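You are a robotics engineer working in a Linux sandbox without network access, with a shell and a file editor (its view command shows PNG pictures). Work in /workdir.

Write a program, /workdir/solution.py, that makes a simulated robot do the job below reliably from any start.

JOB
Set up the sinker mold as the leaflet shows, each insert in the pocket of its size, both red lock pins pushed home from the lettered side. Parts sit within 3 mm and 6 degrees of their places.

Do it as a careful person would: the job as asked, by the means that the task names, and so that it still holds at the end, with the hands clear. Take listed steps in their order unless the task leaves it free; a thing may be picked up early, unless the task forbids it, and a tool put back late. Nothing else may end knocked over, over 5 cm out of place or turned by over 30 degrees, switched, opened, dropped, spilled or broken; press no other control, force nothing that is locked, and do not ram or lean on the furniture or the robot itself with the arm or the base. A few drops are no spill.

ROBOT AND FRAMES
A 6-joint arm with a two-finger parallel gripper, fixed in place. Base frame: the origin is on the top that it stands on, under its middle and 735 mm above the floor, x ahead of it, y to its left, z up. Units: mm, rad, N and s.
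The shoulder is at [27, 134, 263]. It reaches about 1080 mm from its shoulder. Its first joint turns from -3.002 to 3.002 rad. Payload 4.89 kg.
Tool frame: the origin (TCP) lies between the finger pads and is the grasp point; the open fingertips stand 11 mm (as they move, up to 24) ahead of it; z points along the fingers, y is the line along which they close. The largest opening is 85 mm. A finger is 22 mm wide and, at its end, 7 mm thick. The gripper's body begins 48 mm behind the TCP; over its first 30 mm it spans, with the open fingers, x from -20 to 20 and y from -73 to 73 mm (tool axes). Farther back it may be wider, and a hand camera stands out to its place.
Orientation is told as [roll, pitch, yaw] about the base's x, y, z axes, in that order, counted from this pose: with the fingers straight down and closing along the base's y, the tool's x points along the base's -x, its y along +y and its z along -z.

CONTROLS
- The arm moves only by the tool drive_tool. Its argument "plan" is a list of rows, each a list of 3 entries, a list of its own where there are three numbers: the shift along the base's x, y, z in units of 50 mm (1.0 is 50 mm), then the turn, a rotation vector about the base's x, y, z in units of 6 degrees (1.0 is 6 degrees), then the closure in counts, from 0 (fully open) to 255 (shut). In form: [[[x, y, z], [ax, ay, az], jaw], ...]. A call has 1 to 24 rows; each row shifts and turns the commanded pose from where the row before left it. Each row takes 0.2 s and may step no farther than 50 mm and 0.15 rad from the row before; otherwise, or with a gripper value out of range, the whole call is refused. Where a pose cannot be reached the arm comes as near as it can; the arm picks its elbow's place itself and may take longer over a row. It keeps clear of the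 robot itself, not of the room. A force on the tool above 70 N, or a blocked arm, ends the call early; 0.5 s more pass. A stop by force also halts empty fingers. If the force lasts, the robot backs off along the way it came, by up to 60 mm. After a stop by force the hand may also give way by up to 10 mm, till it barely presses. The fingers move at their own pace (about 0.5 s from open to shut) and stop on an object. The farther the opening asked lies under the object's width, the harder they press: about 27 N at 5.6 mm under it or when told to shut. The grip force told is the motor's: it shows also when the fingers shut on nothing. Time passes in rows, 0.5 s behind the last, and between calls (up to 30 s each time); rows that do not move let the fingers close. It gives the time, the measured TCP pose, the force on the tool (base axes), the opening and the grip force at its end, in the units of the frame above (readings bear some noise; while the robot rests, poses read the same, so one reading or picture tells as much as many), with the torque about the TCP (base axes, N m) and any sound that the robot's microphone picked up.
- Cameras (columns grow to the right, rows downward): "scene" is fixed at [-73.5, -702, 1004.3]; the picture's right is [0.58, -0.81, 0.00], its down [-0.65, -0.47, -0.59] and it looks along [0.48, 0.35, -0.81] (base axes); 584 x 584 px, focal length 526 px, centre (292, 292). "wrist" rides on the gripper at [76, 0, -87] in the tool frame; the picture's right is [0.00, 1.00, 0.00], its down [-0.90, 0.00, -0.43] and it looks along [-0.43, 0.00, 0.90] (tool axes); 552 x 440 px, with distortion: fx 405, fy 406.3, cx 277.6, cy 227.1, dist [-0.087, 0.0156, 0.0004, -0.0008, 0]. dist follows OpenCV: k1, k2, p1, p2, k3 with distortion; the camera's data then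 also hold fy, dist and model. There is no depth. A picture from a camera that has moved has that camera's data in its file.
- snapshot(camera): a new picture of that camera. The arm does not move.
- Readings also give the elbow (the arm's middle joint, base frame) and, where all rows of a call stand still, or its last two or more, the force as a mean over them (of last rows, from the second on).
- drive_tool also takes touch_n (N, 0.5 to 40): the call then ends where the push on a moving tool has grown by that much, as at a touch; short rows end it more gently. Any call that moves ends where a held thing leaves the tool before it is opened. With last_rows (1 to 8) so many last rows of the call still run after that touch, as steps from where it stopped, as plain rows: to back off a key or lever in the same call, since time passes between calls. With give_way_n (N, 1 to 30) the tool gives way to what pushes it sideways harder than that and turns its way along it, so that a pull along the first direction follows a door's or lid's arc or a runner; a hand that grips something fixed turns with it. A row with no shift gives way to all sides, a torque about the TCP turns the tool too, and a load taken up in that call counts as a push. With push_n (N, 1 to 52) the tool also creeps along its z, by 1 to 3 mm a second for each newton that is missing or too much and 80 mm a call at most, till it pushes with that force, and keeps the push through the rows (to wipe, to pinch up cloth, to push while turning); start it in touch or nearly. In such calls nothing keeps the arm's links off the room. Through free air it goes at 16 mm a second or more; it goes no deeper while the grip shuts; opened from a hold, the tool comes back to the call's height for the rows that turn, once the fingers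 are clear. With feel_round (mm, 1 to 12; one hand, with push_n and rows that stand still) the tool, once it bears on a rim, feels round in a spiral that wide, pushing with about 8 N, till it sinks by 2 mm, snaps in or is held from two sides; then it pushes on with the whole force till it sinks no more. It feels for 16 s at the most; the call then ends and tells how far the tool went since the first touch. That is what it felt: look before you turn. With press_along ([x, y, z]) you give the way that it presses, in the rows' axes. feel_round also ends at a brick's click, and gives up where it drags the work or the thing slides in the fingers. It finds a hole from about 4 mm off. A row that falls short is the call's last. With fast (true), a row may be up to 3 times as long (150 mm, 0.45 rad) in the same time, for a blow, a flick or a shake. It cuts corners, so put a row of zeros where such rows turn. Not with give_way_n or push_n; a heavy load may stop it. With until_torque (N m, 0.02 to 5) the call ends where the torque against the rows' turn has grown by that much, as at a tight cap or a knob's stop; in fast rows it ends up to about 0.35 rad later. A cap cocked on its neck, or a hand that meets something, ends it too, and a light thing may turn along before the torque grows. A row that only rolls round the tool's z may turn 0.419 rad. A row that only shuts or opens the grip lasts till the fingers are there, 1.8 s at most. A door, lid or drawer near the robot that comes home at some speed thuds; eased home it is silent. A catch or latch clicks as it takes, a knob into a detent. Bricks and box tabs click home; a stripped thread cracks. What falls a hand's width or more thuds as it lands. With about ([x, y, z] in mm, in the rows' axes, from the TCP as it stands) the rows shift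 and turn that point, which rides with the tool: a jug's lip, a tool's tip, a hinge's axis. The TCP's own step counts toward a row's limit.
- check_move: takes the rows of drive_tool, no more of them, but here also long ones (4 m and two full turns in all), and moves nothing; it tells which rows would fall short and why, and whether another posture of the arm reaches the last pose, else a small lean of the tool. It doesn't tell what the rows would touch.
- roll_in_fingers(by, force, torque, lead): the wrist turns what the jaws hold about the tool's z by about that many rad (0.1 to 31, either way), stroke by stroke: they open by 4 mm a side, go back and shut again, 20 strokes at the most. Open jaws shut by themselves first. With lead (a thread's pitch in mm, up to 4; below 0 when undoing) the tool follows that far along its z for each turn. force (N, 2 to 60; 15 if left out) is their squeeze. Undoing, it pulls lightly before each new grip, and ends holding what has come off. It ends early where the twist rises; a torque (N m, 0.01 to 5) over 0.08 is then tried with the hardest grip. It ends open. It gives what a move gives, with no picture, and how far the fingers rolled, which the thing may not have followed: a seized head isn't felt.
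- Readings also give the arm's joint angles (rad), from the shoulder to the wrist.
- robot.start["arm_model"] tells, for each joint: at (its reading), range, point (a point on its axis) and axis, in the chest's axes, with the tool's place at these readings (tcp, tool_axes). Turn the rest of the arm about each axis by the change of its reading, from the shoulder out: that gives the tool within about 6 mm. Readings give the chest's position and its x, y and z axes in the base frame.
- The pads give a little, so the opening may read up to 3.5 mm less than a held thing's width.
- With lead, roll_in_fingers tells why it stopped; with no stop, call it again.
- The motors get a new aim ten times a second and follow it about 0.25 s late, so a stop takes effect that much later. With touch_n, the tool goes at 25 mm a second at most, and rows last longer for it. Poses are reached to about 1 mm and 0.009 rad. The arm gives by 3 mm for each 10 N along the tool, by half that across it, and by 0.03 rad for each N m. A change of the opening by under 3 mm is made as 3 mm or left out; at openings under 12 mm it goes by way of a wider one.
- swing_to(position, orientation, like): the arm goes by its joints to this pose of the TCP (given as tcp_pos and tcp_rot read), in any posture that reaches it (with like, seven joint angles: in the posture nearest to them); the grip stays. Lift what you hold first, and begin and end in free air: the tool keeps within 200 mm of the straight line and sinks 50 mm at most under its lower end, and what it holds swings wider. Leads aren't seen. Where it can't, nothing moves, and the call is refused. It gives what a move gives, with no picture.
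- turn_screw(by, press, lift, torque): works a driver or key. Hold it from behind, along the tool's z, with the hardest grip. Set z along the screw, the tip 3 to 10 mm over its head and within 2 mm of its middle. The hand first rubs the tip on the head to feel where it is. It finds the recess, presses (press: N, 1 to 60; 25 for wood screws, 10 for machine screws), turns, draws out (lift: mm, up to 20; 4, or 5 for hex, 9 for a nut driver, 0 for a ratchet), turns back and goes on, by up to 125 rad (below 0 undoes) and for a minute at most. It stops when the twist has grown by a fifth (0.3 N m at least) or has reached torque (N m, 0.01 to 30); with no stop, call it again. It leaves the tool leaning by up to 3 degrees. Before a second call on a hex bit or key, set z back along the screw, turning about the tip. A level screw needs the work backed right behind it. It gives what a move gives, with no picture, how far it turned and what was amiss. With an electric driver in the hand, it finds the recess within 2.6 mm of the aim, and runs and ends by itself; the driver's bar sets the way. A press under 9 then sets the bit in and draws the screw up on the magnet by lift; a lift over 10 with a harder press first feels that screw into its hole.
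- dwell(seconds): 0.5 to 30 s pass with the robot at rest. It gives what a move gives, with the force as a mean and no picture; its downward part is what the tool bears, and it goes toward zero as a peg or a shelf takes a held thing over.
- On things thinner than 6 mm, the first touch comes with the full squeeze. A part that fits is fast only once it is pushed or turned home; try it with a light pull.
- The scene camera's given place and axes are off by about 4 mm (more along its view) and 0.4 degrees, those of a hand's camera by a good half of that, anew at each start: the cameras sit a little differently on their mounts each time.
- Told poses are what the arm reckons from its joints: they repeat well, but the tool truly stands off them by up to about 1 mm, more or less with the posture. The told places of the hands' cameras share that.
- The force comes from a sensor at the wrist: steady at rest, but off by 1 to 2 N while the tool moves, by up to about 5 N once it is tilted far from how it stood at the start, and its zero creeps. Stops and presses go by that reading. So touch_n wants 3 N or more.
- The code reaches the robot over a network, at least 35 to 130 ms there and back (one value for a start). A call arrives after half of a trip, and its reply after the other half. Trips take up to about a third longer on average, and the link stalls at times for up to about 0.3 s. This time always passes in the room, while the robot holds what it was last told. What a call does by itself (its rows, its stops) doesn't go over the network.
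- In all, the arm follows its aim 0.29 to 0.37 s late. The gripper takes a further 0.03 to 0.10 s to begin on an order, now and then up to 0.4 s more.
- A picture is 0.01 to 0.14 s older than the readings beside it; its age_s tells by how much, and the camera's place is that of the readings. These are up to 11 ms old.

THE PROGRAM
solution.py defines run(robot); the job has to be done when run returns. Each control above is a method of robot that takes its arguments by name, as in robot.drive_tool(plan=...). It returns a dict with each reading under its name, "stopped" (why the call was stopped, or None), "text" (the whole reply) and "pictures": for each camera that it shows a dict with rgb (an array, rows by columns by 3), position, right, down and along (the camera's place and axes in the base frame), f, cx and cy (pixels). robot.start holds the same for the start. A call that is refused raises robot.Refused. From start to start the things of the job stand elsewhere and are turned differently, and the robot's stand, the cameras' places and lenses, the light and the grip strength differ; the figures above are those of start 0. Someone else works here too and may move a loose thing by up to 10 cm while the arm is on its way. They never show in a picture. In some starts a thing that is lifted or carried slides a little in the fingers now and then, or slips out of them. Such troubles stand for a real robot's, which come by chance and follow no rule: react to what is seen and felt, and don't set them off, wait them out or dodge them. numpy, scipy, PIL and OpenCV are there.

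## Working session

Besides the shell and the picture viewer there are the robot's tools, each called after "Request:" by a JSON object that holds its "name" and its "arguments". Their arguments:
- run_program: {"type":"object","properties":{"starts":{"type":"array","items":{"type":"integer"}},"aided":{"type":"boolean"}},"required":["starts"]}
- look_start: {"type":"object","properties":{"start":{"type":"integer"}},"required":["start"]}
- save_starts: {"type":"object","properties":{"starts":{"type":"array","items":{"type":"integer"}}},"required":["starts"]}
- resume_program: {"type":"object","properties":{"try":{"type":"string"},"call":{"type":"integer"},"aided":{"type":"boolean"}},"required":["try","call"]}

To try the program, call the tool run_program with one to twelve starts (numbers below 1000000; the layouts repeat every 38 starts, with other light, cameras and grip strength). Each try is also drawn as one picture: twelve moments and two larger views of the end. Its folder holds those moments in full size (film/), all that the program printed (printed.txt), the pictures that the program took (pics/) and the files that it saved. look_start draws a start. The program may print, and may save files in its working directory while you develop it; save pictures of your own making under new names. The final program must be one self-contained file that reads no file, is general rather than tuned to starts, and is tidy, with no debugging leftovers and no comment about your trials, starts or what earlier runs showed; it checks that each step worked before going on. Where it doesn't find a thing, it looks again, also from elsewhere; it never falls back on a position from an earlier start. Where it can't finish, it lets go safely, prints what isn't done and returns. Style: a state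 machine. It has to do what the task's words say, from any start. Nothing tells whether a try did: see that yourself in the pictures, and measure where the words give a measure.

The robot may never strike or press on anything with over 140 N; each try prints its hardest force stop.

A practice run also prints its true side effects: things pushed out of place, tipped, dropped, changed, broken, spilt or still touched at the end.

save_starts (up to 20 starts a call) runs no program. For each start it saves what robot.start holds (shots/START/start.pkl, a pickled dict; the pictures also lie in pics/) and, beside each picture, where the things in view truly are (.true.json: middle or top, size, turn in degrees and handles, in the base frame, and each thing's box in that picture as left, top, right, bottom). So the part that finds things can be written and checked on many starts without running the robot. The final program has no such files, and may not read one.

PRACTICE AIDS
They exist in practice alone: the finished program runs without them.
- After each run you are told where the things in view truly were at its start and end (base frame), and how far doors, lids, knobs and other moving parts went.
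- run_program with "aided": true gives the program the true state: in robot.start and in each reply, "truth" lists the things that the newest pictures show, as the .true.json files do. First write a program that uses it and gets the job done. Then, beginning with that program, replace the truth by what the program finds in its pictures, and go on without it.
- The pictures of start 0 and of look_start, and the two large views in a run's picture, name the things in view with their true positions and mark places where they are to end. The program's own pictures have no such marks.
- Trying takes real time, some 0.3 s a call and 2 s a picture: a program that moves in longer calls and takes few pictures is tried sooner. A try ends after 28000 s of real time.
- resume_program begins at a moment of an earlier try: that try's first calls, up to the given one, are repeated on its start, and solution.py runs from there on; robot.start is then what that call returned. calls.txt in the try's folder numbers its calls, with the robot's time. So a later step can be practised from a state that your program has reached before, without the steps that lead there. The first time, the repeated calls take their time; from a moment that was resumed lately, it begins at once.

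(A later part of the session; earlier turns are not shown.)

```bash
cd /workdir; sed -n 620,1150p solution.py
```

```text
def colour_contrast(thing, view, shifts=np.zeros((1, 2))):
    """How much more of a turned part's colour shows just inside its head's outline than just outside."""
    hull = cv2.convexHull(view.project(thing.pose(thing.kind.clouds[-1])).astype(np.float32))[:, 0]
    rim = spaced(hull, max(cv2.arcLength(hull, True), 1) / 32)
    middle, shares = rim.mean(axis=0), []
    for scale in (0.8, 1.2):
        pixels = middle + scale * (rim - middle) + shifts[:, None]
        free = view.sample(pixels, view.free)
        shares.append((view.sample(pixels, view.masks[thing.kind.colour]) * free).sum(axis=1) / (free.sum(axis=1) + 1))
    return shares[0] - shares[1]


def spots(view, kind, known):
    """Pixels where the kind's colour gathers, outside the known parts, the strongest first."""
    size = kind.width * view.focal[0] / max(view.camera.p[2] - 25, 100)
    mask = view.masks[kind.colour] * view.free
    for thing in known:
        cv2.fillConvexPoly(mask, cv2.convexHull(view.project(thing.pose(thing.kind.points)).astype(np.int32)), 0)
    mask = cv2.GaussianBlur(mask, (0, 0), size / 3) - 0.5 * cv2.GaussianBlur(mask, (0, 0), size * 1.5)
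    rows, columns = np.nonzero((mask == ndimage.maximum_filter(mask, int(size))) & (mask > 0.16))
    return np.c_[columns, rows][np.argsort(-mask[rows, columns])]


def part_at(kind, head, axis):
    return Thing(kind, Pose.along(head - axis * head_of(kind)[0][2], axis))


def best_match(thing, view):
    """How well a turned part matches the view when shifted a little, and the pixel of its head's middle then."""
    shifts = vec(*itertools.product(range(-7, 8), repeat=2)) * view.focal[0] * 1.6 / view.camera.p[2]
    points, normals, _ = view.outline(thing, ())
    pixels = np.round(view.project(points) + shifts[:, None]).astype(int)
    pixels = np.clip(pixels, 0, np.array(view.rgb.shape[1::-1]) - 1)
    bins = np.round(np.arctan2(normals[:, 1], normals[:, 0]) * 8 / math.pi).astype(int) % 8
    scores = view.edge_maps[bins, pixels[..., 1], pixels[..., 0]].sum(axis=1) / max(len(points), 25)
    scores += 0.5 * colour_contrast(thing, view, shifts)
    return scores.max() * (len(points) >= 25), view.pixel(thing.head) + shifts[scores.argmax()]


def resting_guesses(view, pixel, kinds, ground):
    """The best matching ways in which a part of these kinds may stand or lie at a pixel."""
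    levels = {ground.height(view.on_level(pixel, z) + shift) for z in (20, 45) for shift in ring(6, 0)[::9]}
    guesses = []
    for kind, level in itertools.product(kinds, levels):
        middle, half = head_of(kind)
        ways = [(-Z, half)] + [(heading(a), kind.width / 2) for a in range(0, 360, 15)]
        if kind not in PINS:
            ways.append((Z, middle[2]))
        if level > 40 and kind.sink:
            ways.append((Z, middle[2] - kind.sink))
        for axis, height in ways:
            score, spot = best_match(part_at(kind, view.on_level(pixel, level + height), axis), view)
            guesses.append((score, part_at(kind, view.on_level(spot, level + height), axis)))
    guesses.sort(key=lambda guess: -guess[0])
    return [thing for kind, standing in itertools.product(kinds, (True, False))
            for thing in [thing for score, thing in guesses if thing.kind is kind and score > 0.7 * guesses[0][0]
                          and standing == (abs(thing.pose.z[2]) > 0.5)][:4]]


def leaning_guesses(views, near, kinds, known):
    """The best matching ways in which a part may lean where two views show its colour nearest to a point."""
    def crossing(pixels):
        ray = np.linspace(*(views[0].on_level(pixels[0], z) for z in (0, 90)), 180)
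        return ray[np.linalg.norm(views[1].project(ray) - pixels[1], axis=1).argmin()]

    shown = [sorted(spots(view, kinds[0], known), key=lambda spot: np.linalg.norm(spot - view.pixel(near)))
             for view in views]
    if not all(shown):
        return []
    head, guesses = crossing([pixels[0] for pixels in shown]), []
    for kind, tilt, yaw in itertools.product(kinds, range(10, 180, 20), range(0, 360, 20)):
        axis = turn(heading(yaw) * math.radians(tilt)) @ Z
        scores, pixels = zip(*(best_match(part_at(kind, head, axis), view) for view in views))
        guesses.append((sum(scores), part_at(kind, crossing(pixels), axis)))
    guesses = [thing for _, thing in sorted(guesses, key=lambda guess: -guess[0]) if thing.lowest > -5]
    return [thing for up in (True, False) for thing in [thing for thing in guesses if (thing.tilt < 90) == up][:4]]


RESTING, LEANING, LEVEL = (6, 6, 0.1, 0.7, 0.7, 15), (6, 6, 5, 15, 15, 15), (8, 8, 0.2, 0.1, 0.1, 3)
# The score from which a sighting is taken as it is.
SURE = 0.65


class Sighting(Thing):
    """A part as the pictures show it: score (0 to 1) tells how surely, evidence ranks rival readings."""

    def __init__(self, thing, views, others, doubt=0.0):
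        super().__init__(thing.kind, thing.pose)
        share, count = support(thing, views, others)
        contrast = max(colour_contrast(thing, view)[0] for view in views)
        buried = self.lowest < -4 or Solids([*others, TABLE]).distance(self.head[None])[0] < -3
        self.score = share * ramp(count, 10, 50) * ramp(contrast, 0.0, 0.25) - doubt - buried
        self.evidence = (self.score + 0.4 * contrast - 0.55) * math.sqrt(count)


def identify(favoured, views, others, guesses=()):
    """The best guess once fitted. Other guesses than the favoured, and leaning ones, have to fit clearly better."""
    resting = [Sighting(fit(thing, views, RESTING, others, reaches=(5, 3, 2)), views, others, doubt)
               for things, doubt in ((favoured, 0.0), (guesses, 0.04)) for thing in things]
    resting.sort(key=lambda seen: -seen.evidence)
    leaning = [Sighting(fit(seen, views, LEANING, others, reaches=(6, 6, 4, 3, 2)), views, others, 0.1)
               for seen in resting[:5] if len(views) > 1]
    return max(resting + leaning, key=lambda seen: seen.evidence, default=None)


def search(views, kinds, ground, others, known, expected):
    """Sightings of all turned parts of these kinds that the views show beside the known ones."""
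    def showing(point):
        return [view for view in views if view.sees(point[None], border=0)[0]]

    found = [identify([thing], showing(thing.middle), others) for thing in expected if showing(thing.middle)]
    for view in views:
        for pixel in spots(view, kinds[0], known + [seen for seen in found if seen.score > SURE])[:8]:
            near = showing(view.on_level(pixel, 25)) or [view]
            found += filter(None, [identify(resting_guesses(view, pixel, kinds, ground), near, others)])
    kept = []
    for seen in sorted(found, key=lambda sighting: -sighting.evidence):
        if seen.score > 0.4 and all(Solids(other.shapes).distance(seen.head[None])[0] > 4 for other in known + kept):
            kept.append(seen)
    return kept


def find_flat(kind, views, around, span, others=()):
    """The block or the plate, level, within span of the pose around."""
    pose, _ = scan(views, slab_pattern(kind, 5), around, span)
    return Sighting(fit(Thing(kind, pose), views, LEVEL, others, reaches=(12, 8, 5, 3, 2)), views, others)


# ---------------------------------------------------------------- the arm

class Dropped(Exception):
    """What the hand held is gone."""


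class Blocked(Exception):
    """The arm did not get where it was sent."""


class Kinematics:
    """Joint angles for a pose of the tool, in the posture with the elbow up."""

    def __init__(self, start):
        model, chest = start["arm_model"], vec(*start["chest position"])
        point, axis = np.array(model["point"]) + chest, np.array(model["axis"])
        in_plane = point - np.outer(point @ axis[1], axis[1])
        self.origin, self.offset = point[0], (point[5] - point[0]) @ axis[1]
        self.upper, self.fore = np.linalg.norm(in_plane[3] - in_plane[1]), np.linalg.norm(in_plane[4] - in_plane[3])
        self.wrist = abs((point[6] - point[5]) @ axis[5])
        self.hand = np.linalg.norm(np.cross(model["tcp"] + chest - point[5], axis[5]))
        self.low, self.high = np.array(model["range"])[[0, 1, 3, 4, 5, 6]].T + [[0.05], [-0.05]]
        self.low[[0, 1, 2, 4]], self.high[[2, 4]] = (-1.83, -0.9, 0.35, 0.45), (2.69, 2.69)

    def solve(self, tool):
        """The six angles, and the wrist and forearm as balls."""
        centre = tool.p - self.hand * tool.z
        x, y, _ = centre - self.origin
        first = math.atan2(y, x) - math.asin(min(1.0, self.offset / math.hypot(x, y)))
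        out, side = heading(math.degrees(first)), heading(math.degrees(first) + 90)
        back = unit(np.cross(side, tool.z))
        knuckle = centre + self.wrist * back
        far, high = (knuckle - self.origin) @ out, (knuckle - self.origin)[2]
        upper, fore = self.upper, self.fore
        elbow = math.acos(np.clip((far ** 2 + high ** 2 - upper ** 2 - fore ** 2) / (2 * upper * fore), -1, 1))
        shoulder = math.atan2(far, high) - math.atan2(fore * math.sin(elbow), upper + fore * math.cos(elbow))
        angles = vec(first, shoulder, elbow, shoulder + elbow - math.atan2(back[2], -back @ out),
                     math.radians(angle(tool.z, side)), math.atan2(np.cross(back, tool.x) @ tool.z, back @ tool.x))
        end, forearm = knuckle - 127 * side, out * math.sin(shoulder + elbow) + Z * math.cos(shoulder + elbow)
        balls = [centre, knuckle, knuckle - 64 * side, end, end - 80 * forearm, end - 160 * forearm]
        return angles, np.c_[balls, [58, 58, 46, 58, 46, 46]]

    def leeway(self, angles, balls):
        """About how far the arm is from a joint's end, and the balls from the robot's body."""
        turned_balls = np.c_[Pose.level(self.origin, math.degrees(angles[0])).local(balls[:, :3]), balls[:, 3]]
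        return min(300 * np.minimum(angles - self.low, self.high - angles).min(),
                   STAND.clearance(balls), SHOULDER.clearance(turned_balls[:-4]))

    def split(self, tool):
        """Position, tilt and yaw; the yaw is unwrapped so that it moves on with the last joint."""
        tilt = swing(-Z, tool.z)
        yaw = math.radians(Pose(R=turn(-tilt) @ tool.R @ DOWN).yaw)
        angles = self.solve(tool)[0]
        return np.r_[tool.p, tilt, yaw + math.tau * round((angles[0] - angles[5] - yaw) / math.tau)]

    def between(self, start, goal, step):
        """Poses from start (left out) to goal, at most step mm and one row's turn apart."""
        a, b = self.split(start), self.split(goal)
        shift, turning = np.linalg.norm((b - a)[:3]), np.linalg.norm((b - a)[3:6]) + abs(b - a)[6]
        count = math.ceil(max(shift / step, turning / 0.145, 0.1))
        return [Pose(v[:3], turn(v[3:6]) @ turn(Z * v[6]) @ DOWN) for v in np.linspace(a, b, count + 1)[1:]]


class Arm:
    """Sends rows to the robot and keeps track of the commanded pose (aim) and the measured one (tool)."""

    def __init__(self, robot):
        self.robot, self.joints = robot, Kinematics(robot.start)
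        self.read(robot.start)
        self.aim, self.jaw, self.held, self.way_back = self.tool, 0, None, None

    def read(self, reply):
        self.tool = Pose(reply["tcp_pos"], Rotation.from_euler("xyz", reply["tcp_rot"]).as_matrix() @ DOWN)
        self.gap, self.force = reply["finger_gap"], vec(*reply.get("mean force", reply["ft_force"]))

    def follow(self, poses, **options):
        """Runs one row for each pose. False if a touch, a force or the arm's reach ended it early."""
        for first in range(0, len(poses), 24):
            rows, aims = [], [self.aim]
            for pose in poses[first:first + 24]:
                step = np.r_[np.round(pose.p - aims[-1].p, 1), np.round(rotvec_of(pose.R @ aims[-1].R.T), 3)]
                aims.append(aims[-1].nudged(step))
                rows.append([list(step[:3] / 50), list(step[3:] / math.radians(6)), self.jaw])
            reply = self.robot.drive_tool(plan=rows, **options)
            self.read(reply)
            off = np.r_[self.tool.p - aims[-1].p, rotvec_of(self.tool.R @ aims[-1].R.T)]
            arrived = not reply["stopped"] and np.linalg.norm(off[:3]) < 5 and np.linalg.norm(off[3:]) < 0.05
            if arrived:
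                self.aim = aims[-1].nudged(0.25 * off)
            elif reply["stopped"] and "touch_n" in options:
                way = unit(aims[-1].p - aims[-2].p)
                self.aim = aims[-1] + way * (off[:3] @ way)
            else:
                nearest = np.argmin([np.linalg.norm(aim.p - self.tool.p) for aim in aims])
                self.aim, self.way_back = self.tool, aims[max(nearest - 2, 0)]
            if self.held and self.gap < self.held - 5:
                self.held = None
                raise Dropped
            if not arrived:
                return False
        return True

    def line(self, goal, step=48.0, **options):
        return self.follow(self.joints.between(self.aim, goal, step), **options)

    def through(self, legs):
        """Moves freely through (pose, step) legs and comes to rest."""
        poses = [self.aim]
        for goal, step in legs:
            if np.linalg.norm(goal.p - poses[-1].p) > 0.3 or np.linalg.norm(rotvec_of(goal.R @ poses[-1].R.T)) > 0.003:
                poses += self.joints.between(poses[-1], goal, step) + [goal]
        if not self.follow(poses[1:]):
            raise Blocked

    def reach_in(self, goal):
        """Lowers the open fingers to a pose. True if they get there, or touch something only just short of it."""
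        if self.line(goal, 5, touch_n=5):
            return True
        near = np.linalg.norm(self.tool.p - goal.p) < 2.5
        self.through([(self.aim + Z * 0.8, 5)])
        return near

    def retreat(self):
        """Goes a little way back along the last move that fell short."""
        goal, self.way_back = self.way_back, None
        if goal:
            self.line(goal, 15)

    def rest(self, rows=3):
        self.follow([self.aim] * rows)

    def set_opening(self, gap):
        """Takes effect with the next rows."""
        self.jaw, self.held = int(np.clip(round((85.2 - gap) * 3), 0, 255)), None

    def open(self, gap):
        self.set_opening(gap)
        self.rest(1)

    def close_on(self, least, most):
        """Shuts the fingers; True if they then hold something of a width between least and most."""
        self.open(0)
        if least - 2.6 < self.gap < most + 1.5:
            self.held = least
        return bool(self.held)

    def wiggle(self, pose, axis, degrees):
        """Goes to a pose and twists to and fro there, about the z of the frame axis."""
        twists = [Pose.level((0, 0, 0), degrees * k) for k in (0, 1, 0, -1, 0, 1, 0, -1, 0)]
        self.follow([axis @ twist @ axis.inverse() @ pose for twist in twists])

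    def push_in(self, seat, depth, twist):
        """Eases the tool on by depth along the seat's -z; where it catches, it gives way sideways and wiggles.

        A level push stays light, lest the mold slide. Returns how far the tool fell short, and the sum of the
        sideways forces at its stops.
        """
        end = np.arange(depth - 3, depth + 3.1)
        stations = np.r_[np.arange(0.8, min(8, end[0]), 0.8), np.arange(10, end[0], 3), end]
        pushes, press = ((3.5, 6, 7, 8, 9, 10), 1.5) if seat.z[2] > 0.5 else ((3.2, 3.2, 3.2, 3.2), 1.0)
        self.rest()
        line, way, start, zero, felt = self.aim, -seat.z, self.tool.p, self.force, np.zeros(3)
        gone, stop = 0.0, 0.0
        for push in pushes:
            free = self.follow([line + way * station for station in stations[stations > gone + 0.3]], touch_n=push)
            before, stop = stop, (self.tool.p - start) @ way
            if free or stop > depth - 0.7:
                break
            self.rest()
            sideways = self.force - zero - way * ((self.force - zero) @ way)
            felt += sideways
            if stop < before + 0.5 and (push > 7 or not 7 < stop < depth - 2):
                break
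            if np.linalg.norm(sideways) > 0.8:
                line = line + unit(sideways) * min(np.linalg.norm(sideways) / 4, 1)
            self.wiggle(line + way * (stop + press), seat, twist)
            gone = (self.tool.p - start) @ way
            self.follow([line + way * gone] * 2)
        return depth - (self.tool.p - start) @ way, felt


# ---------------------------------------------------------------- planning grips, places and routes

OUT_OF_REACH = -1000.0


class Load(Thing):
    """A part in the tool's frame, held across its axis, by its two ends, or jammed askew."""

    askew = False
    by_ends = property(lambda self: abs(self.pose.z[1]) > 0.7)
    width = property(lambda self: self.kind.length if self.by_ends else self.kind.width)

    @classmethod
    def gripped(cls, thing, tool):
        """The part once the pads have centred it and squared it up."""
        axis = tool.R.T @ thing.pose.z
        R = basis(axis * Y, X) if abs(axis[1]) > 0.7 else basis(axis * (1, 0, 1), Y)
        pinched = thing.kind.middle if abs(axis[1]) > 0.7 else thing.pose.local(tool(Z * 14)) * Z
        return cls(thing.kind, Pose(tool.local(thing.pose(pinched)) * (1, 0, 1) - R @ pinched, R))


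class Grip:
    """A way to take a part, which measures span between the open fingers. The hand comes in against way."""

    def __init__(self, thing, tool, cost, span=None):
        self.tool, self.cost, self.load = tool, cost, Load.gripped(thing, tool)
        self.span, self.opening, self.way = span or self.load.width, None, Z

    hover = property(lambda self: self.above(max(42, 92 - self.tool.p[2])))

    def above(self, height):
        return self.tool + self.way * height / self.way[2]

    def is_like(self, other):
        a, b = self.tool, other.tool
        return np.linalg.norm(a.p - b.p) < 12 and angle(a.z, b.z) < 7 and abs(a.y @ b.y) > 0.9


def plate_grips(thing):
    pose, tip = thing.pose, finger_tip(PLATE.width)
    for sign, x, height in itertools.product((1, -1), range(-36, 37, 6), (-5, 2)):
        yield Grip(thing, Pose(pose((x, 0, height + tip)), basis(-pose.z, sign * pose.y)), abs(x) * 0.7 + height)


def end_grips(thing):
    """Grips on the two ends of a part that lies along something, the hand set off and leant away from it."""
    axis, kind = thing.pose.z, thing.kind
    for sign, aside, lean in itertools.product((1, -1), (0, 4, -4, 7, -7), (0, 20, -20, 35, -35, 45, -45)):
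        R = turn(axis * math.radians(lean)) @ basis(-basis(axis, Z)[:, 1], sign * axis)
        # The fingertips pass the axis by dip, as far as their lower corner can without touching down.
        dip = min((kind.width / 2 - 2 - 11 * abs(R[2, 0]) + aside * R[2, 0]) / -R[2, 2], 8)
        if dip > 1:
            tool = Pose(thing.middle + R @ (aside, 0, dip - finger_tip(kind.length)), R)
            yield Grip(thing, tool, 25 + abs(aside) + abs(lean) / 5)


def turned_grips(thing, board_yaw):
    """Grips across a turned part. pitch is the angle between the fingers and its axis, 0 from the head's end."""
    kind, axis, tip = thing.kind, thing.pose.z, finger_tip(thing.kind.width)
    head, lying = head_of(kind)[0][2], 40 < thing.tilt < 140
    if lying:
        sides = [Z]
        pitches = {45: 0, 60: 2, 70: 8, 90: 18} if kind is LOCK_PIN else {30: 3, 45: 0, 60: 5, 90: 0, 135: 0}
        yield from end_grips(thing)
    else:
        sides = [heading(board_yaw + a) for a in range(0, 360, 15)]
        pitches = {0: 0, 15: 3, 30: 5, 45: 8, 110: 0, 135: 0}
    for side, pitch, sign in itertools.product(sides, pitches, (1, -1)):
        side, sin, cos = basis(axis, side)[:, 1], math.sin(math.radians(pitch)), math.cos(math.radians(pitch))
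        R = basis(-cos * axis - sin * side, sign * np.cross(axis, side))
        lean = angle(R[:, 2], -Z)
        if lean > 63:
            continue
        if pitch == 0:
            yield Grip(thing, Pose(thing.pose(Z * (kind.grip + tip)), R), 0)
            continue
        # The pad's leading corner goes past the axis by dip, level with the place along.
        corner = R[:, 2] * tip - R[:, 0] * np.sign(R[:, 0] @ side) * 11 * min(abs(90 - pitch) / 40, 1)
        if pitch >= 90:
            along = head + 5 * (kind is LOCK_PIN) if pitch == 90 else kind.length - 2 - 22 * sin
        else:
            along = max(head, (38 if kind in PINS else 5) + 22 * sin) if lying else kind.grip + 22 * sin
        for dip in {min(kind.width / 2 - 2, 11) if lying else 11, 11}:
            tool = Pose(thing.pose(Z * along) - dip * side - corner, R)
            yield Grip(thing, tool, pitches[pitch] + 0.1 * lean + 11 - dip)


def skew_grips(thing):
    """Grips from any side, to fetch a turned part out of a tight corner."""
    kind, tip = thing.kind, finger_tip(thing.kind.width)
    points = thing.pose(np.vstack([kind.points, np.outer(np.linspace(0, kind.length, 15), Z)]))
    for yaw, lean, aside in itertools.product(range(0, 360, 15), (0, 25, -25, 45, -45, 60, -60), (0, 7, -7)):
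        tool = tool_pose(thing.head, yaw, lean)
        if kind in PINS and abs(tool.y @ thing.pose.z) > 0.65:
            continue
        x, y, _ = tool.local(points).T
        across = y[np.abs(x) < 25]
        tool += tool.R @ (aside, (across.max() + across.min()) / 2, 8 - abs(aside) / 2 - tip)
        lowest = tool(vec((-11, 0, tip), (11, 0, tip)))[:, 2].min()
        tool += Z * max(thing.lowest + 2 - lowest, 0)
        yield Grip(thing, tool, np.ptp(across) - kind.width + 2 * abs(aside), np.ptp(across))


def resting_poses(kind, board, lying):
    """Poses in which a part may be set down on the board, with the fingers closing along their y."""
    if kind is PLATE:
        return [board @ Pose.level((-10, 85, 22), yaw) for yaw in (0, 180)]
    lie = Pose((0, -head_of(kind)[0][2], kind.width / 2), basis(Y, X))
    ways = [lie, lie @ Pose.level((0, 0, 0), 180)] if lying else [Pose()]
    places = itertools.product(range(-240, 141, 38), range(-110, 111, 37), range(0, 360, 45), ways)
    return [board @ Pose.level((x, y, BOARD_TOP), yaw) @ way for x, y, yaw, way in places]


def cheapest_first(options, extra_cost):
    """Yields (cost, item) options in the order of cost plus extra_cost(item), leaving out those where that is None."""
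    heap = [(cost, False, number, item) for number, (cost, item) in enumerate(options)]
    heapq.heapify(heap)
    while heap:
        cost, complete, number, item = heapq.heappop(heap)
        if complete:
            yield item
        elif (extra := extra_cost(item)) is not None:
            heapq.heappush(heap, (cost + extra, True, number, item))


class Planner:
    """Judges poses of the tool among a set of obstacles."""

    def __init__(self, arm, shapes, leeway=0.0):
        self.arm, self.joints, self.leeway = arm, arm.joints, leeway
        self.shapes, self.solids = shapes, Solids(shapes + [TABLE])

    def room(self, tool, gap, load=None):
        """The least free room round load, hand and wrist at a pose; OUT_OF_REACH if the arm cannot take it."""
        (angles, wrist), hand = self.joints.solve(tool), hand_balls(round(gap, 1))
        probes = (tool @ load.pose)(load.kind.probes) if load else np.zeros((0, 3))
        balls = np.vstack([np.c_[probes, np.zeros(len(probes))], np.c_[tool(hand[:, :3]), hand[:, 3]], wrist])
        return self.solids.clearance(balls) if self.joints.leeway(angles, balls) > self.leeway else OUT_OF_REACH

    def effort(self, tool):
        """A small cost for turning the wrist far and for nearing its singular pose."""
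        here, there = self.joints.solve(self.arm.aim)[0], self.joints.solve(tool)[0]
        return abs(there[5] - here[5]) + 3 * (there[4] - math.pi / 2) ** 2

    def descent_cost(self, tool, gap, least=1.0, way=Z):
        """The cost of coming down to a pose, higher in a tight place; None if it cannot be done."""
        if self.room(tool, gap) < least:
            return None
        room = min(self.room(tool + way * distance, gap) for distance in (7, 18, 35, 60))
        return None if room < least else 2 * max(8 - room, 0) + self.effort(tool)

    def grip_cost(self, grip, least):
        """Also picks the grip's opening and way: a narrow one, or along the fingers, where the usual has no room."""
        if self.room(grip.tool, grip.load.width) < least:
            return None
        for (extra, cost), slant in itertools.product(((16, 0), (8, 6)), (False, True)):
            grip.opening, grip.way = grip.span + extra, -grip.tool.z if slant else Z
            tight = self.descent_cost(grip.tool, grip.opening, least, grip.way)
            if tight is not None:
                return cost + 5 * slant + tight
        return None

    def seating(self, load, block, step):
        """The tool's pose that has the load home, its tip in the camera's view; None if this hold allows none."""
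        def cost(tool):
            tight = self.descent_cost(tool, load.width + 8, least=0)
            return tight if tight is None else tight + 5 * (block.local(tool.p)[0] * (tool.x @ block.x) < -30)

        if load.by_ends or load.askew or load.kind is not PLATE and load.pose.p[0] < -12:
            return None
        spins = range(0, 360, 180 if load.kind in (PLATE, LOCK_PIN) else 30)
        options = [(min(spin % 180, -spin % 180), block @ step.seat @ Pose.level((0, 0, 0), spin) @ load.pose.inverse())
                   for spin in spins]
        return next(cheapest_first([option for option in options if angle(option[1].z, -Z) < 56], cost), None)

    def rests(self, load, board, lying):
        """Poses of the tool that rest the load on a free place of the board, the best first."""
        def cost(tool):
            middle = (tool @ load.pose)(load.kind.middle)
            free = self.solids.distance(np.c_[ring(22, 0)[::4, :2] + middle[:2], np.full(9, 38)]).min()
            if load.kind is not PLATE and free < 18 or self.room(tool + Z * 4, load.width, load) < 2:
                return None
            tight = self.descent_cost(tool, load.width + 16)
            return tight if tight is None else tight + 26 - min(free, 26)

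        tools = [pose @ load.pose.inverse() for pose in resting_poses(load.kind, board, lying)]
        options = [(np.linalg.norm(tool.p - board((-60, -60, 0))) / 40 + 20 * drop, tool + Z * drop)
                   for tool in tools if angle(tool.z, -Z) < 65 for drop in ((0, 6) if lying else (0,))]
        return cheapest_first(options, cost)

    def hop(self, start, goal, gap, load):
        """The stops of a move up, across and down, no higher than need be; None if there is no such way."""
        def at(height):
            return [Pose(np.r_[stop.p[:2], height], stop.R) for stop in (start, goal)]

        low = max(start.p[2], goal.p[2])
        if np.linalg.norm((goal.p - start.p)[:2]) < 12 and np.linalg.norm(rotvec_of(goal.R @ start.R.T)) < 0.2:
            return at(low) + [goal]
        for height in np.arange(low, 640, 12):
            above_start, above_goal = at(height)
            if all(self.room(pose, gap, load) > 11 for pose in self.joints.between(above_goal, above_start, 14)):
                upright = self.joints.between(start, above_start, 25) + self.joints.between(goal, above_goal, 25)
                reached = all(self.room(pose, gap) > OUT_OF_REACH for pose in upright)
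                return [above_start, above_goal, goal] if reached else None
        return None

    def departure(self, gap):
        """The pose to rise from: the present one, drawn back along the fingers if the robot's body overhangs it."""
        aim = self.arm.aim
        for back in (0, 20, 40, 60, 80):
            pose = aim - aim.z * back
            if all(self.room(pose + Z * rise, gap) > OUT_OF_REACH for rise in np.arange(10, 160 - pose.p[2], 20)):
                return pose
        return aim

    def route(self, goal, gap, load, hub):
        """Hops to the goal, by way of the hub if it cannot be done at once; None if there is no way."""
        airspace = Planner(self.arm, self.shapes + [(TABLE[0] + Z * 44, *TABLE[1:])], leeway=-6)
        if hop := airspace.hop(self.arm.aim, goal, gap, load):
            return [hop]
        start = self.departure(gap)
```

```bash
cd /workdir; sed -n 1150,1480p solution.py
```

```text
        start = self.departure(gap)
        for between in ([], [hub], [Pose(hub.p, start.R), hub], [hub, Pose(hub.p, goal.R)],
                        [Pose(hub.p, start.R), hub, Pose(hub.p, goal.R)]):
            stops = [start] + between + [goal]
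            hops = list(itertools.takewhile(bool, (airspace.hop(a, b, gap, load) for a, b in zip(stops, stops[1:]))))
            if len(hops) > len(between):
                return [[start]] + hops
        return None

    def viewpoints(self, point, height, yaws, gap, load=None, back=0.0):
        """Poses from which the camera sees a point, the TCP height above it and back short of it; the best first."""
        def cost(tool):
            hidden = self.solids.hide(np.r_[point[:2], 50 + point[2] / 2][None], tool((76, 0, -87)))[0]
            return 30 * hidden if self.room(tool, gap, load) > 14 else None

        options = []
        for (rank, yaw), lean, more in itertools.product(enumerate(yaws), (0, 18, -18, 36), (0, 45, 110)):
            tool = tool_pose(point, yaw, lean)
            options.append((2 * rank + 0.25 * abs(lean) + 0.08 * more, tool + tool.x * back - tool.z * (height + more)))
        return cheapest_first(options, cost)


# ---------------------------------------------------------------- the bench

class Bench:
    """The things on the table as last seen, and the moves and looks among them."""

    def __init__(self, robot):
        self.robot, self.arm = robot, Arm(robot)
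        self.camera_error, self.gains, self.pads_middle = np.zeros(7), 1.0, 0.0
        self.mount = View(robot.start["pictures"]["wrist"], self.camera_error).told.inverse() @ self.arm.tool
        self.board = self.block = self.leaflet = self.load = None
        self.done, self.loose, self.mistaken = [], [], []

    def seated(self, *left_out):
        return [Thing(step.kind, self.block.pose @ step.seat) for step in self.done if step not in left_out]

    def shapes(self, *left_out):
        """The solids of all things but those left out, which may be named as things, kinds or steps."""
        things = [self.board, self.block, self.leaflet] + self.seated(*left_out) + self.loose
        return shapes_of(thing for thing in things if thing and thing not in left_out and thing.kind not in left_out)

    def load_shapes(self, view):
        return placed(view.tool @ self.load.pose, self.load.kind.shapes) if self.load else []

    def known(self):
        """The turned parts whose places are known."""
        return [thing for thing in self.seated() + self.loose if thing.kind is not PLATE]

    def ground(self):
        """What a loose part may rest on."""
        plates = [thing for thing in self.seated() + self.loose if thing.kind is PLATE]
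        return Solids(shapes_of([self.board, self.block] + plates))

    def stowed(self, kinds, ways):
        """Parts of these kinds as they would sit in the board's racks and cradles, in the given ways."""
        return [Thing(kind, self.board.pose @ pose) for kind in kinds for pose in ways.get(kind, ())]

    def mold_top(self):
        """The mold's uppermost slab, in the block's frame."""
        return next((Thing(PLATE, step.seat) for step in self.done if step.kind is PLATE), Thing(BLOCK, Pose()))

    # ---- moving and looking

    def planner(self, *left_out):
        return Planner(self.arm, self.shapes(*left_out))

    def way_to(self, goal):
        hub = tool_pose(self.board.pose((60, -40, 200)), self.board.pose.yaw - 45)
        return self.planner().route(goal, max(self.arm.gap, 85.2 - self.arm.jaw / 3), self.load, hub)

    def go(self, goal):
        hops = self.way_to(goal)
        if not hops:
            raise Blocked
        self.arm.through([leg for hop in hops for leg in zip(hop, (20 if self.load else 30, 48, 30))])

    def look(self, goal=None):
        if goal:
            self.go(goal)
        picture = self.robot.snapshot(camera="wrist")["pictures"]["wrist"]
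        return View(picture, self.camera_error, self.gains, self.mount, self.arm.gap)

    def look_at(self, point, height, yaw, back=0.0):
        """A view of a point, the camera facing yaw if the arm can manage that; None if it cannot be seen."""
        if not self.load:
            self.arm.set_opening(85)
        yaws = [yaw + a for a in (0, 30, -30, 90, -90, 180)]
        goals = self.planner().viewpoints(point, height, yaws, 85, self.load, back)
        goal = next(filter(self.way_to, itertools.islice(goals, 4)), None)
        return goal and self.look(goal)

    def scene_view(self):
        return View(self.robot.snapshot(camera="scene")["pictures"]["scene"], np.zeros(7))

    def rise(self, height):
        self.arm.through([(self.arm.aim + Z * height, 15)])

    def let_go(self, extra):
        """Opens by extra and lifts the fingers clear."""
        self.arm.open(self.load.width + extra)
        self.load = None
        self.rise(45)

    # ---- measuring

    def calibrate(self, views):
        """Measures the block and the error of the hand's camera in views from several sides. False if it fails."""
        for shift in sorted(patch((-10, 10), (-10, 10), 0, (5, 5)), key=np.linalg.norm):
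            self.camera_error[:] = np.r_[shift @ views[0].told.R, np.zeros(4)]
            block = fit(Thing(BLOCK, self.block.pose + shift), views, (5, 5, 0.3, 0.1, 0.1, 3),
                        reaches=(14, 10, 8, 5, 3, 2, 2, 2), calibrate=True)
            if min(support(block, [view])[0] for view in views) > 0.55:
                self.block = block
                return True
        self.camera_error[:] = 0
        return False

    def doubt(self, seen, views):
        """How much speaks against a sighting: it is far off the board, printed on the leaflet, or misled before."""
        sheet = placed(self.leaflet.pose, SHEET_SHAPES)
        printed = not any(view.sees(seen.pose(seen.kind.probes), sheet).any() for view in views)
        misled = sum(thing.kind is seen.kind and np.linalg.norm(thing.middle - seen.middle) < 20
                     for thing in self.mistaken)
        return printed + 0.15 * misled + max(Solids(self.board.shapes).distance(seen.middle[None])[0] - 80, 0) / 700

    def take_stock(self, views, kinds, least=0.45, aslant=False):
        """Replaces the loose parts of these kinds that the views should show by those that they do show."""
        self.loose = [thing for thing in self.loose if thing.kind not in kinds
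                      or not any(view.sees(thing.middle[None], self.shapes(thing), border=40)[0] for view in views)]
        if PLATE in kinds:
            centre = np.mean([view.on_level(view.centre, 25) for view in views], axis=0)
            levels = [Pose.level((*centre[:2], z), self.board.pose.yaw) for z in (22, BOARD_TOP)]
            found = [find_flat(PLATE, views, level, (220, 220, 90), self.shapes()) for level in levels]
            found = [max(found, key=lambda seen: seen.evidence)]
        else:
            expected = self.stowed(kinds, HOLDERS) + (self.stowed(kinds, ASLANT) if aslant else [])
            found = search(views, kinds, self.ground(), self.shapes(self.leaflet), self.known(), expected)
        for seen in found:
            seen.score -= self.doubt(seen, views)
        self.loose += [seen for seen in found if seen.score > least]

    def recognise(self, thing, views):
        """What the views show at a loose thing's place, put on the list in its stead; None if nothing is there.

        What seems a little sunk into board or table is taken to rest on it.
        """
        self.loose.remove(thing)
        others = self.shapes(self.leaflet)
        if thing.kind is PLATE:
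            seen = Sighting(fit(thing, views, LEVEL, others, reaches=(16, 10, 5, 3, 2)), views, others)
        else:
            kinds = ALIKE[thing.kind.colour]
            guesses = resting_guesses(views[0], views[0].pixel(thing.head), kinds, self.ground())
            seen = identify([thing], views, others, guesses)
            if seen.score < SURE and len(views) > 1:
                seen = identify([seen], views, others, leaning_guesses(views[:2], thing.head, kinds, self.known()))
        if seen.score < 0.45 or support(seen, views[:1], others)[0] < 0.4:
            self.mistaken.append(thing)
            return None
        sunk = -Solids([self.board.shapes[0], TABLE]).distance(seen.pose(seen.kind.points)).min()
        seen.pose += Z * np.clip(sunk, 0, 2.5)
        self.loose.append(seen)
        return seen

    def measure_load(self, view):
        """Measures how the part lies in the fingers, where it may have slid. False if it is not to be seen.

        The sides of a shiny pin mislead, so a pin is measured by its ends and taken to be centred by the pads.
        """
        kind, held, others = self.load.kind, view.tool @ self.load.pose, self.shapes()
        slack = (1, 0.4, 1, 0.3, 2, 0.3)
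        if kind in PINS:
            view, slack = view.ends_only(), (1, 0.01, 1, 0.01, 2, 0.01)
        pads = view.tool(Z * (finger_tip(self.load.width) - 8))
        readings = []
        for slide, pivot, reach in itertools.product((0, 3, 6, 10, 15), (0, 8, -8, 18, -18), (8, 4)):
            R = turn(view.tool.y * math.radians(pivot))
            guess = Thing(kind, Pose(pads + R @ (held.p - pads) - Z * slide, R @ held.R))
            thing = fit(guess, [view], slack, others, axes=view.tool.R, reaches=(reach, 0.6 * reach, 3, 2, 2))
            doubt = 0.12 * bool(slide or pivot) + 0.004 * (slide + abs(pivot))
            readings.append((support(thing, [view], others)[0] - doubt, thing))
        share, best = max(readings, key=lambda reading: reading[0])
        if share > 0.35:
            if np.linalg.norm(best.pose.p - held.p) > 4:
                print(f"The {kind.name} has shifted in the fingers.")
            self.load = Load(kind, view.tool.inverse() @ best.pose)
            self.pads_middle = self.load.middle[1] if kind in INSERTS else self.pads_middle
        return share > 0.35

    def track_mold(self, base, views):
        """Measures the mold anew: as a whole, by its top, then by the base. False if it is not where it was."""
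        in_hand, before, top = self.load_shapes(views[0]), self.block, self.mold_top()
        self.block = Thing(BLOCK, fit(Thing(assembly(self.done), before.pose), views, (2, 2, 0.2, 0.1, 0.1, 0.5),
                                      shapes_of(self.loose) + in_hand, reaches=(12, 8, 4, 2)).pose)
        for piece in (top, base):
            others = self.shapes(piece.kind) + in_hand
            seen = fit(Thing(piece.kind, self.block.pose @ piece.pose), views, (0.6, 0.6, 0.1, 0.05, 0.05, 0.2), others,
                       reaches=(3, 2, 2))
            self.block = Thing(BLOCK, seen.pose @ piece.pose.inverse())
            share, count = support(seen, views, others)
            if piece is top and (share < 0.5 or count < 25):
                self.block = before
                return False
        return True

    def standing_out(self, step, views):
        """How far the step's part stands out of its seat; None if it is not in there at all."""
        seat, others, readings = self.block.pose @ step.seat, self.shapes(step), []
        for out in np.arange(0, step.depth, 4):
            seen = fit(Thing(step.kind, seat + seat.z * out), views, (0.5, 0.5, 3, 2, 2, 1), others, axes=seat.R)
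            share, count = support(seen, views, others)
            off = seat.local(seen.middle) - step.kind.middle
            if count > 20 and np.linalg.norm(off[:2]) < 2.5 + 0.1 * out and off[2] > -3:
                readings.append((share - 0.08 * bool(out), off[2]))
        share, out = max(readings, default=(0, 0))
        return out if share > 0.45 else None


# ---------------------------------------------------------------- the job

SHOULDER_SWEEP = 224
# How far a part may seem to stand out of its seat.
SEATED = 2.2
# How often a state may be entered for one step; 24 times where not listed.
PATIENCE = {"find_board": 9, "measure_leaflet": 8, "survey": 4, "find_mold": 8, "back_off": 8, "check_seat": 8,
            "make_room": 7, "park": 2}
# Where the part may be aimed, in its seat's axes: first at the middle, and after a miss round about it.
AIM_OFFSETS = vec((0, 0, 0), (1.2, 0, 0), (-1.2, 0, 0), (0, 1.2, 0), (0, -1.2, 0), (2.4, 0, 0), (-2.4, 0, 0))


class GiveUp(Exception):
    """The job cannot be finished."""


class Job(Bench):
    """The state machine. Each state is a method that returns the next state."""

    def __init__(self, robot):
        super().__init__(robot)
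        self.todo, self.visits, self.final_checks = leaflet_steps(), collections.Counter(), 0
        self.leaflet_home = self.target = self.stations = self.last_seen = self.trouble = None
        self.leaflet_shift, self.close_views, self.missed, self.offsets, self.releases = np.zeros(3), [], [], [], {}

    step = property(lambda self: self.todo[0])

    def run(self):
        state = self.find_board
        while state:
            self.visits[state.__name__] += 1
            try:
                if self.visits[state.__name__] > PATIENCE.get(state.__name__, 24):
                    raise GiveUp(f"no headway in {state.__name__}")
                state = state()
            except Dropped:
                state = self.after_drop
            except (Blocked, self.robot.Refused):
                state = self.back_off
            except GiveUp as reason:
                if self.trouble:
                    state = None if state == self.park else self.park
                else:
                    state, self.trouble, self.visits = self.give_up, str(reason), collections.Counter()
        if self.todo:
            print(f"Not done ({self.trouble}): {', '.join(step.name for step in self.todo)}.")
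        else:
            print(f"The mold is set up, but: {self.trouble}." if self.trouble else "The mold is set up.")

    # ---- getting to know the bench

    def find_board(self):
        """Finds board and leaflet in the scene picture; failing that, the hand's camera looks round too."""
        views, attempt = [self.scene_view()], self.visits["find_board"]
        if attempt > 1:
            high = np.r_[self.arm.aim.p[:2], 520]
            self.arm.through([(Pose(high, self.arm.aim.R), 48), (tool_pose(high, 45 * attempt - 225, 20), 48)])
            views = [self.scene_view(), self.look()]
        pose, score = scan_for_board(views)
        if score < 2:
            return self.find_board
        self.board = fit(Thing(BOARD, pose), views, (20, 20, 0.1, 0.1, 0.1, 4), reaches=(10, 6, 4, 2))
        views = [view.tinted(balance([view], self.board, BOARD_CHART)) for view in views]
        pose, _ = scan(views, LEAFLET_PATTERN, self.board.pose + self.board.pose.y * 190, (130, 90, 25))
        self.leaflet = Thing(LEAFLET, pose)
        return self.measure_leaflet

    def measure_leaflet(self):
        """The leaflet has to stand outside the shoulder's sweep during the job, and in its old place after it."""
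        attempt, pose = self.visits["measure_leaflet"], self.leaflet.pose
        self.arm.set_opening(85)
        view = self.look(tool_pose(pose((50 + 20 * (attempt % 3), 40, 500)), pose.yaw + 90))
        view = view.tinted(balance([view], self.leaflet, LEAFLET_CHART))
        pose, _ = scan([view], LEAFLET_PATTERN, pose, (110, 90, 15))
        seen = fit(Thing(LEAFLET, pose), [view], (8, 8, 4, 0.3, 0.3, 3), reaches=(10, 6, 4, 2))
        if support(seen, [view])[0] < 0.4:
            return self.measure_leaflet
        on_table = seen.pose.p - view.camera.z * seen.pose.p[2] / view.camera.z[2]
        leaflet = Thing(LEAFLET, Pose.level(on_table, seen.pose.yaw))
        self.leaflet, self.leaflet_home = leaflet, self.leaflet_home or leaflet.pose
        if self.trouble or not self.todo:
            self.leaflet_shift = (self.leaflet_home.p - leaflet.pose.p) * (1, 1, 0)
            return self.slide_leaflet if np.linalg.norm(self.leaflet_shift) > 12 else self.park
        shifts = np.outer(np.arange(0, 250), leaflet.pose.x)
        corner = (leaflet.pose @ SHEET)((-210, 0, 297))
        radius = np.linalg.norm((corner + shifts - self.arm.joints.origin)[:, :2], axis=1)
        self.leaflet_shift = shifts[np.argmax(radius > SHOULDER_SWEEP + 12)]
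        return self.slide_leaflet if radius[0] < SHOULDER_SWEEP else self.survey

    def slide_leaflet(self):
        """Takes the leaflet by its top edge and moves it, just off the table."""
        sheet, arm = self.leaflet.pose @ SHEET, self.arm
        tools = [Pose(sheet((0, 1.5, 272 + finger_tip(3))), basis(-sheet.z, sign * sheet.y)) for sign in (1, -1)]
        tool = min(tools, key=lambda pose: abs(arm.joints.solve(pose)[0][5]))
        arm.set_opening(44)
        self.go(tool + sheet.z * 50)
        if arm.line(tool, 5, touch_n=4):
            if arm.close_on(LEAFLET.width, LEAFLET.width):
                arm.through([(tool + Z * 5, 3), (tool + Z * 5 + self.leaflet_shift, 15)])
                arm.line(tool + self.leaflet_shift, 2)
                self.leaflet = Thing(LEAFLET, self.leaflet.pose + self.leaflet_shift)
            arm.open(44)
        arm.through([(arm.aim + sheet.z * 60, 15)])
        return self.measure_leaflet

    def survey(self):
        """Looks over the whole board, calibrates the hand's camera on the block and lists the loose parts."""
        board, yaw = self.board.pose, self.board.pose.yaw
        aside = -15 - 25 * (self.visits["survey"] % 3 - 1)
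        views = [self.look_at(board((x, aside, 0)), 245, yaw) for x in (220, 40, -140, -310)]
        self.gains = balance(list(filter(None, views)), self.board, BOARD_CHART)
        views = [view.tinted(self.gains) for view in views if view]
```

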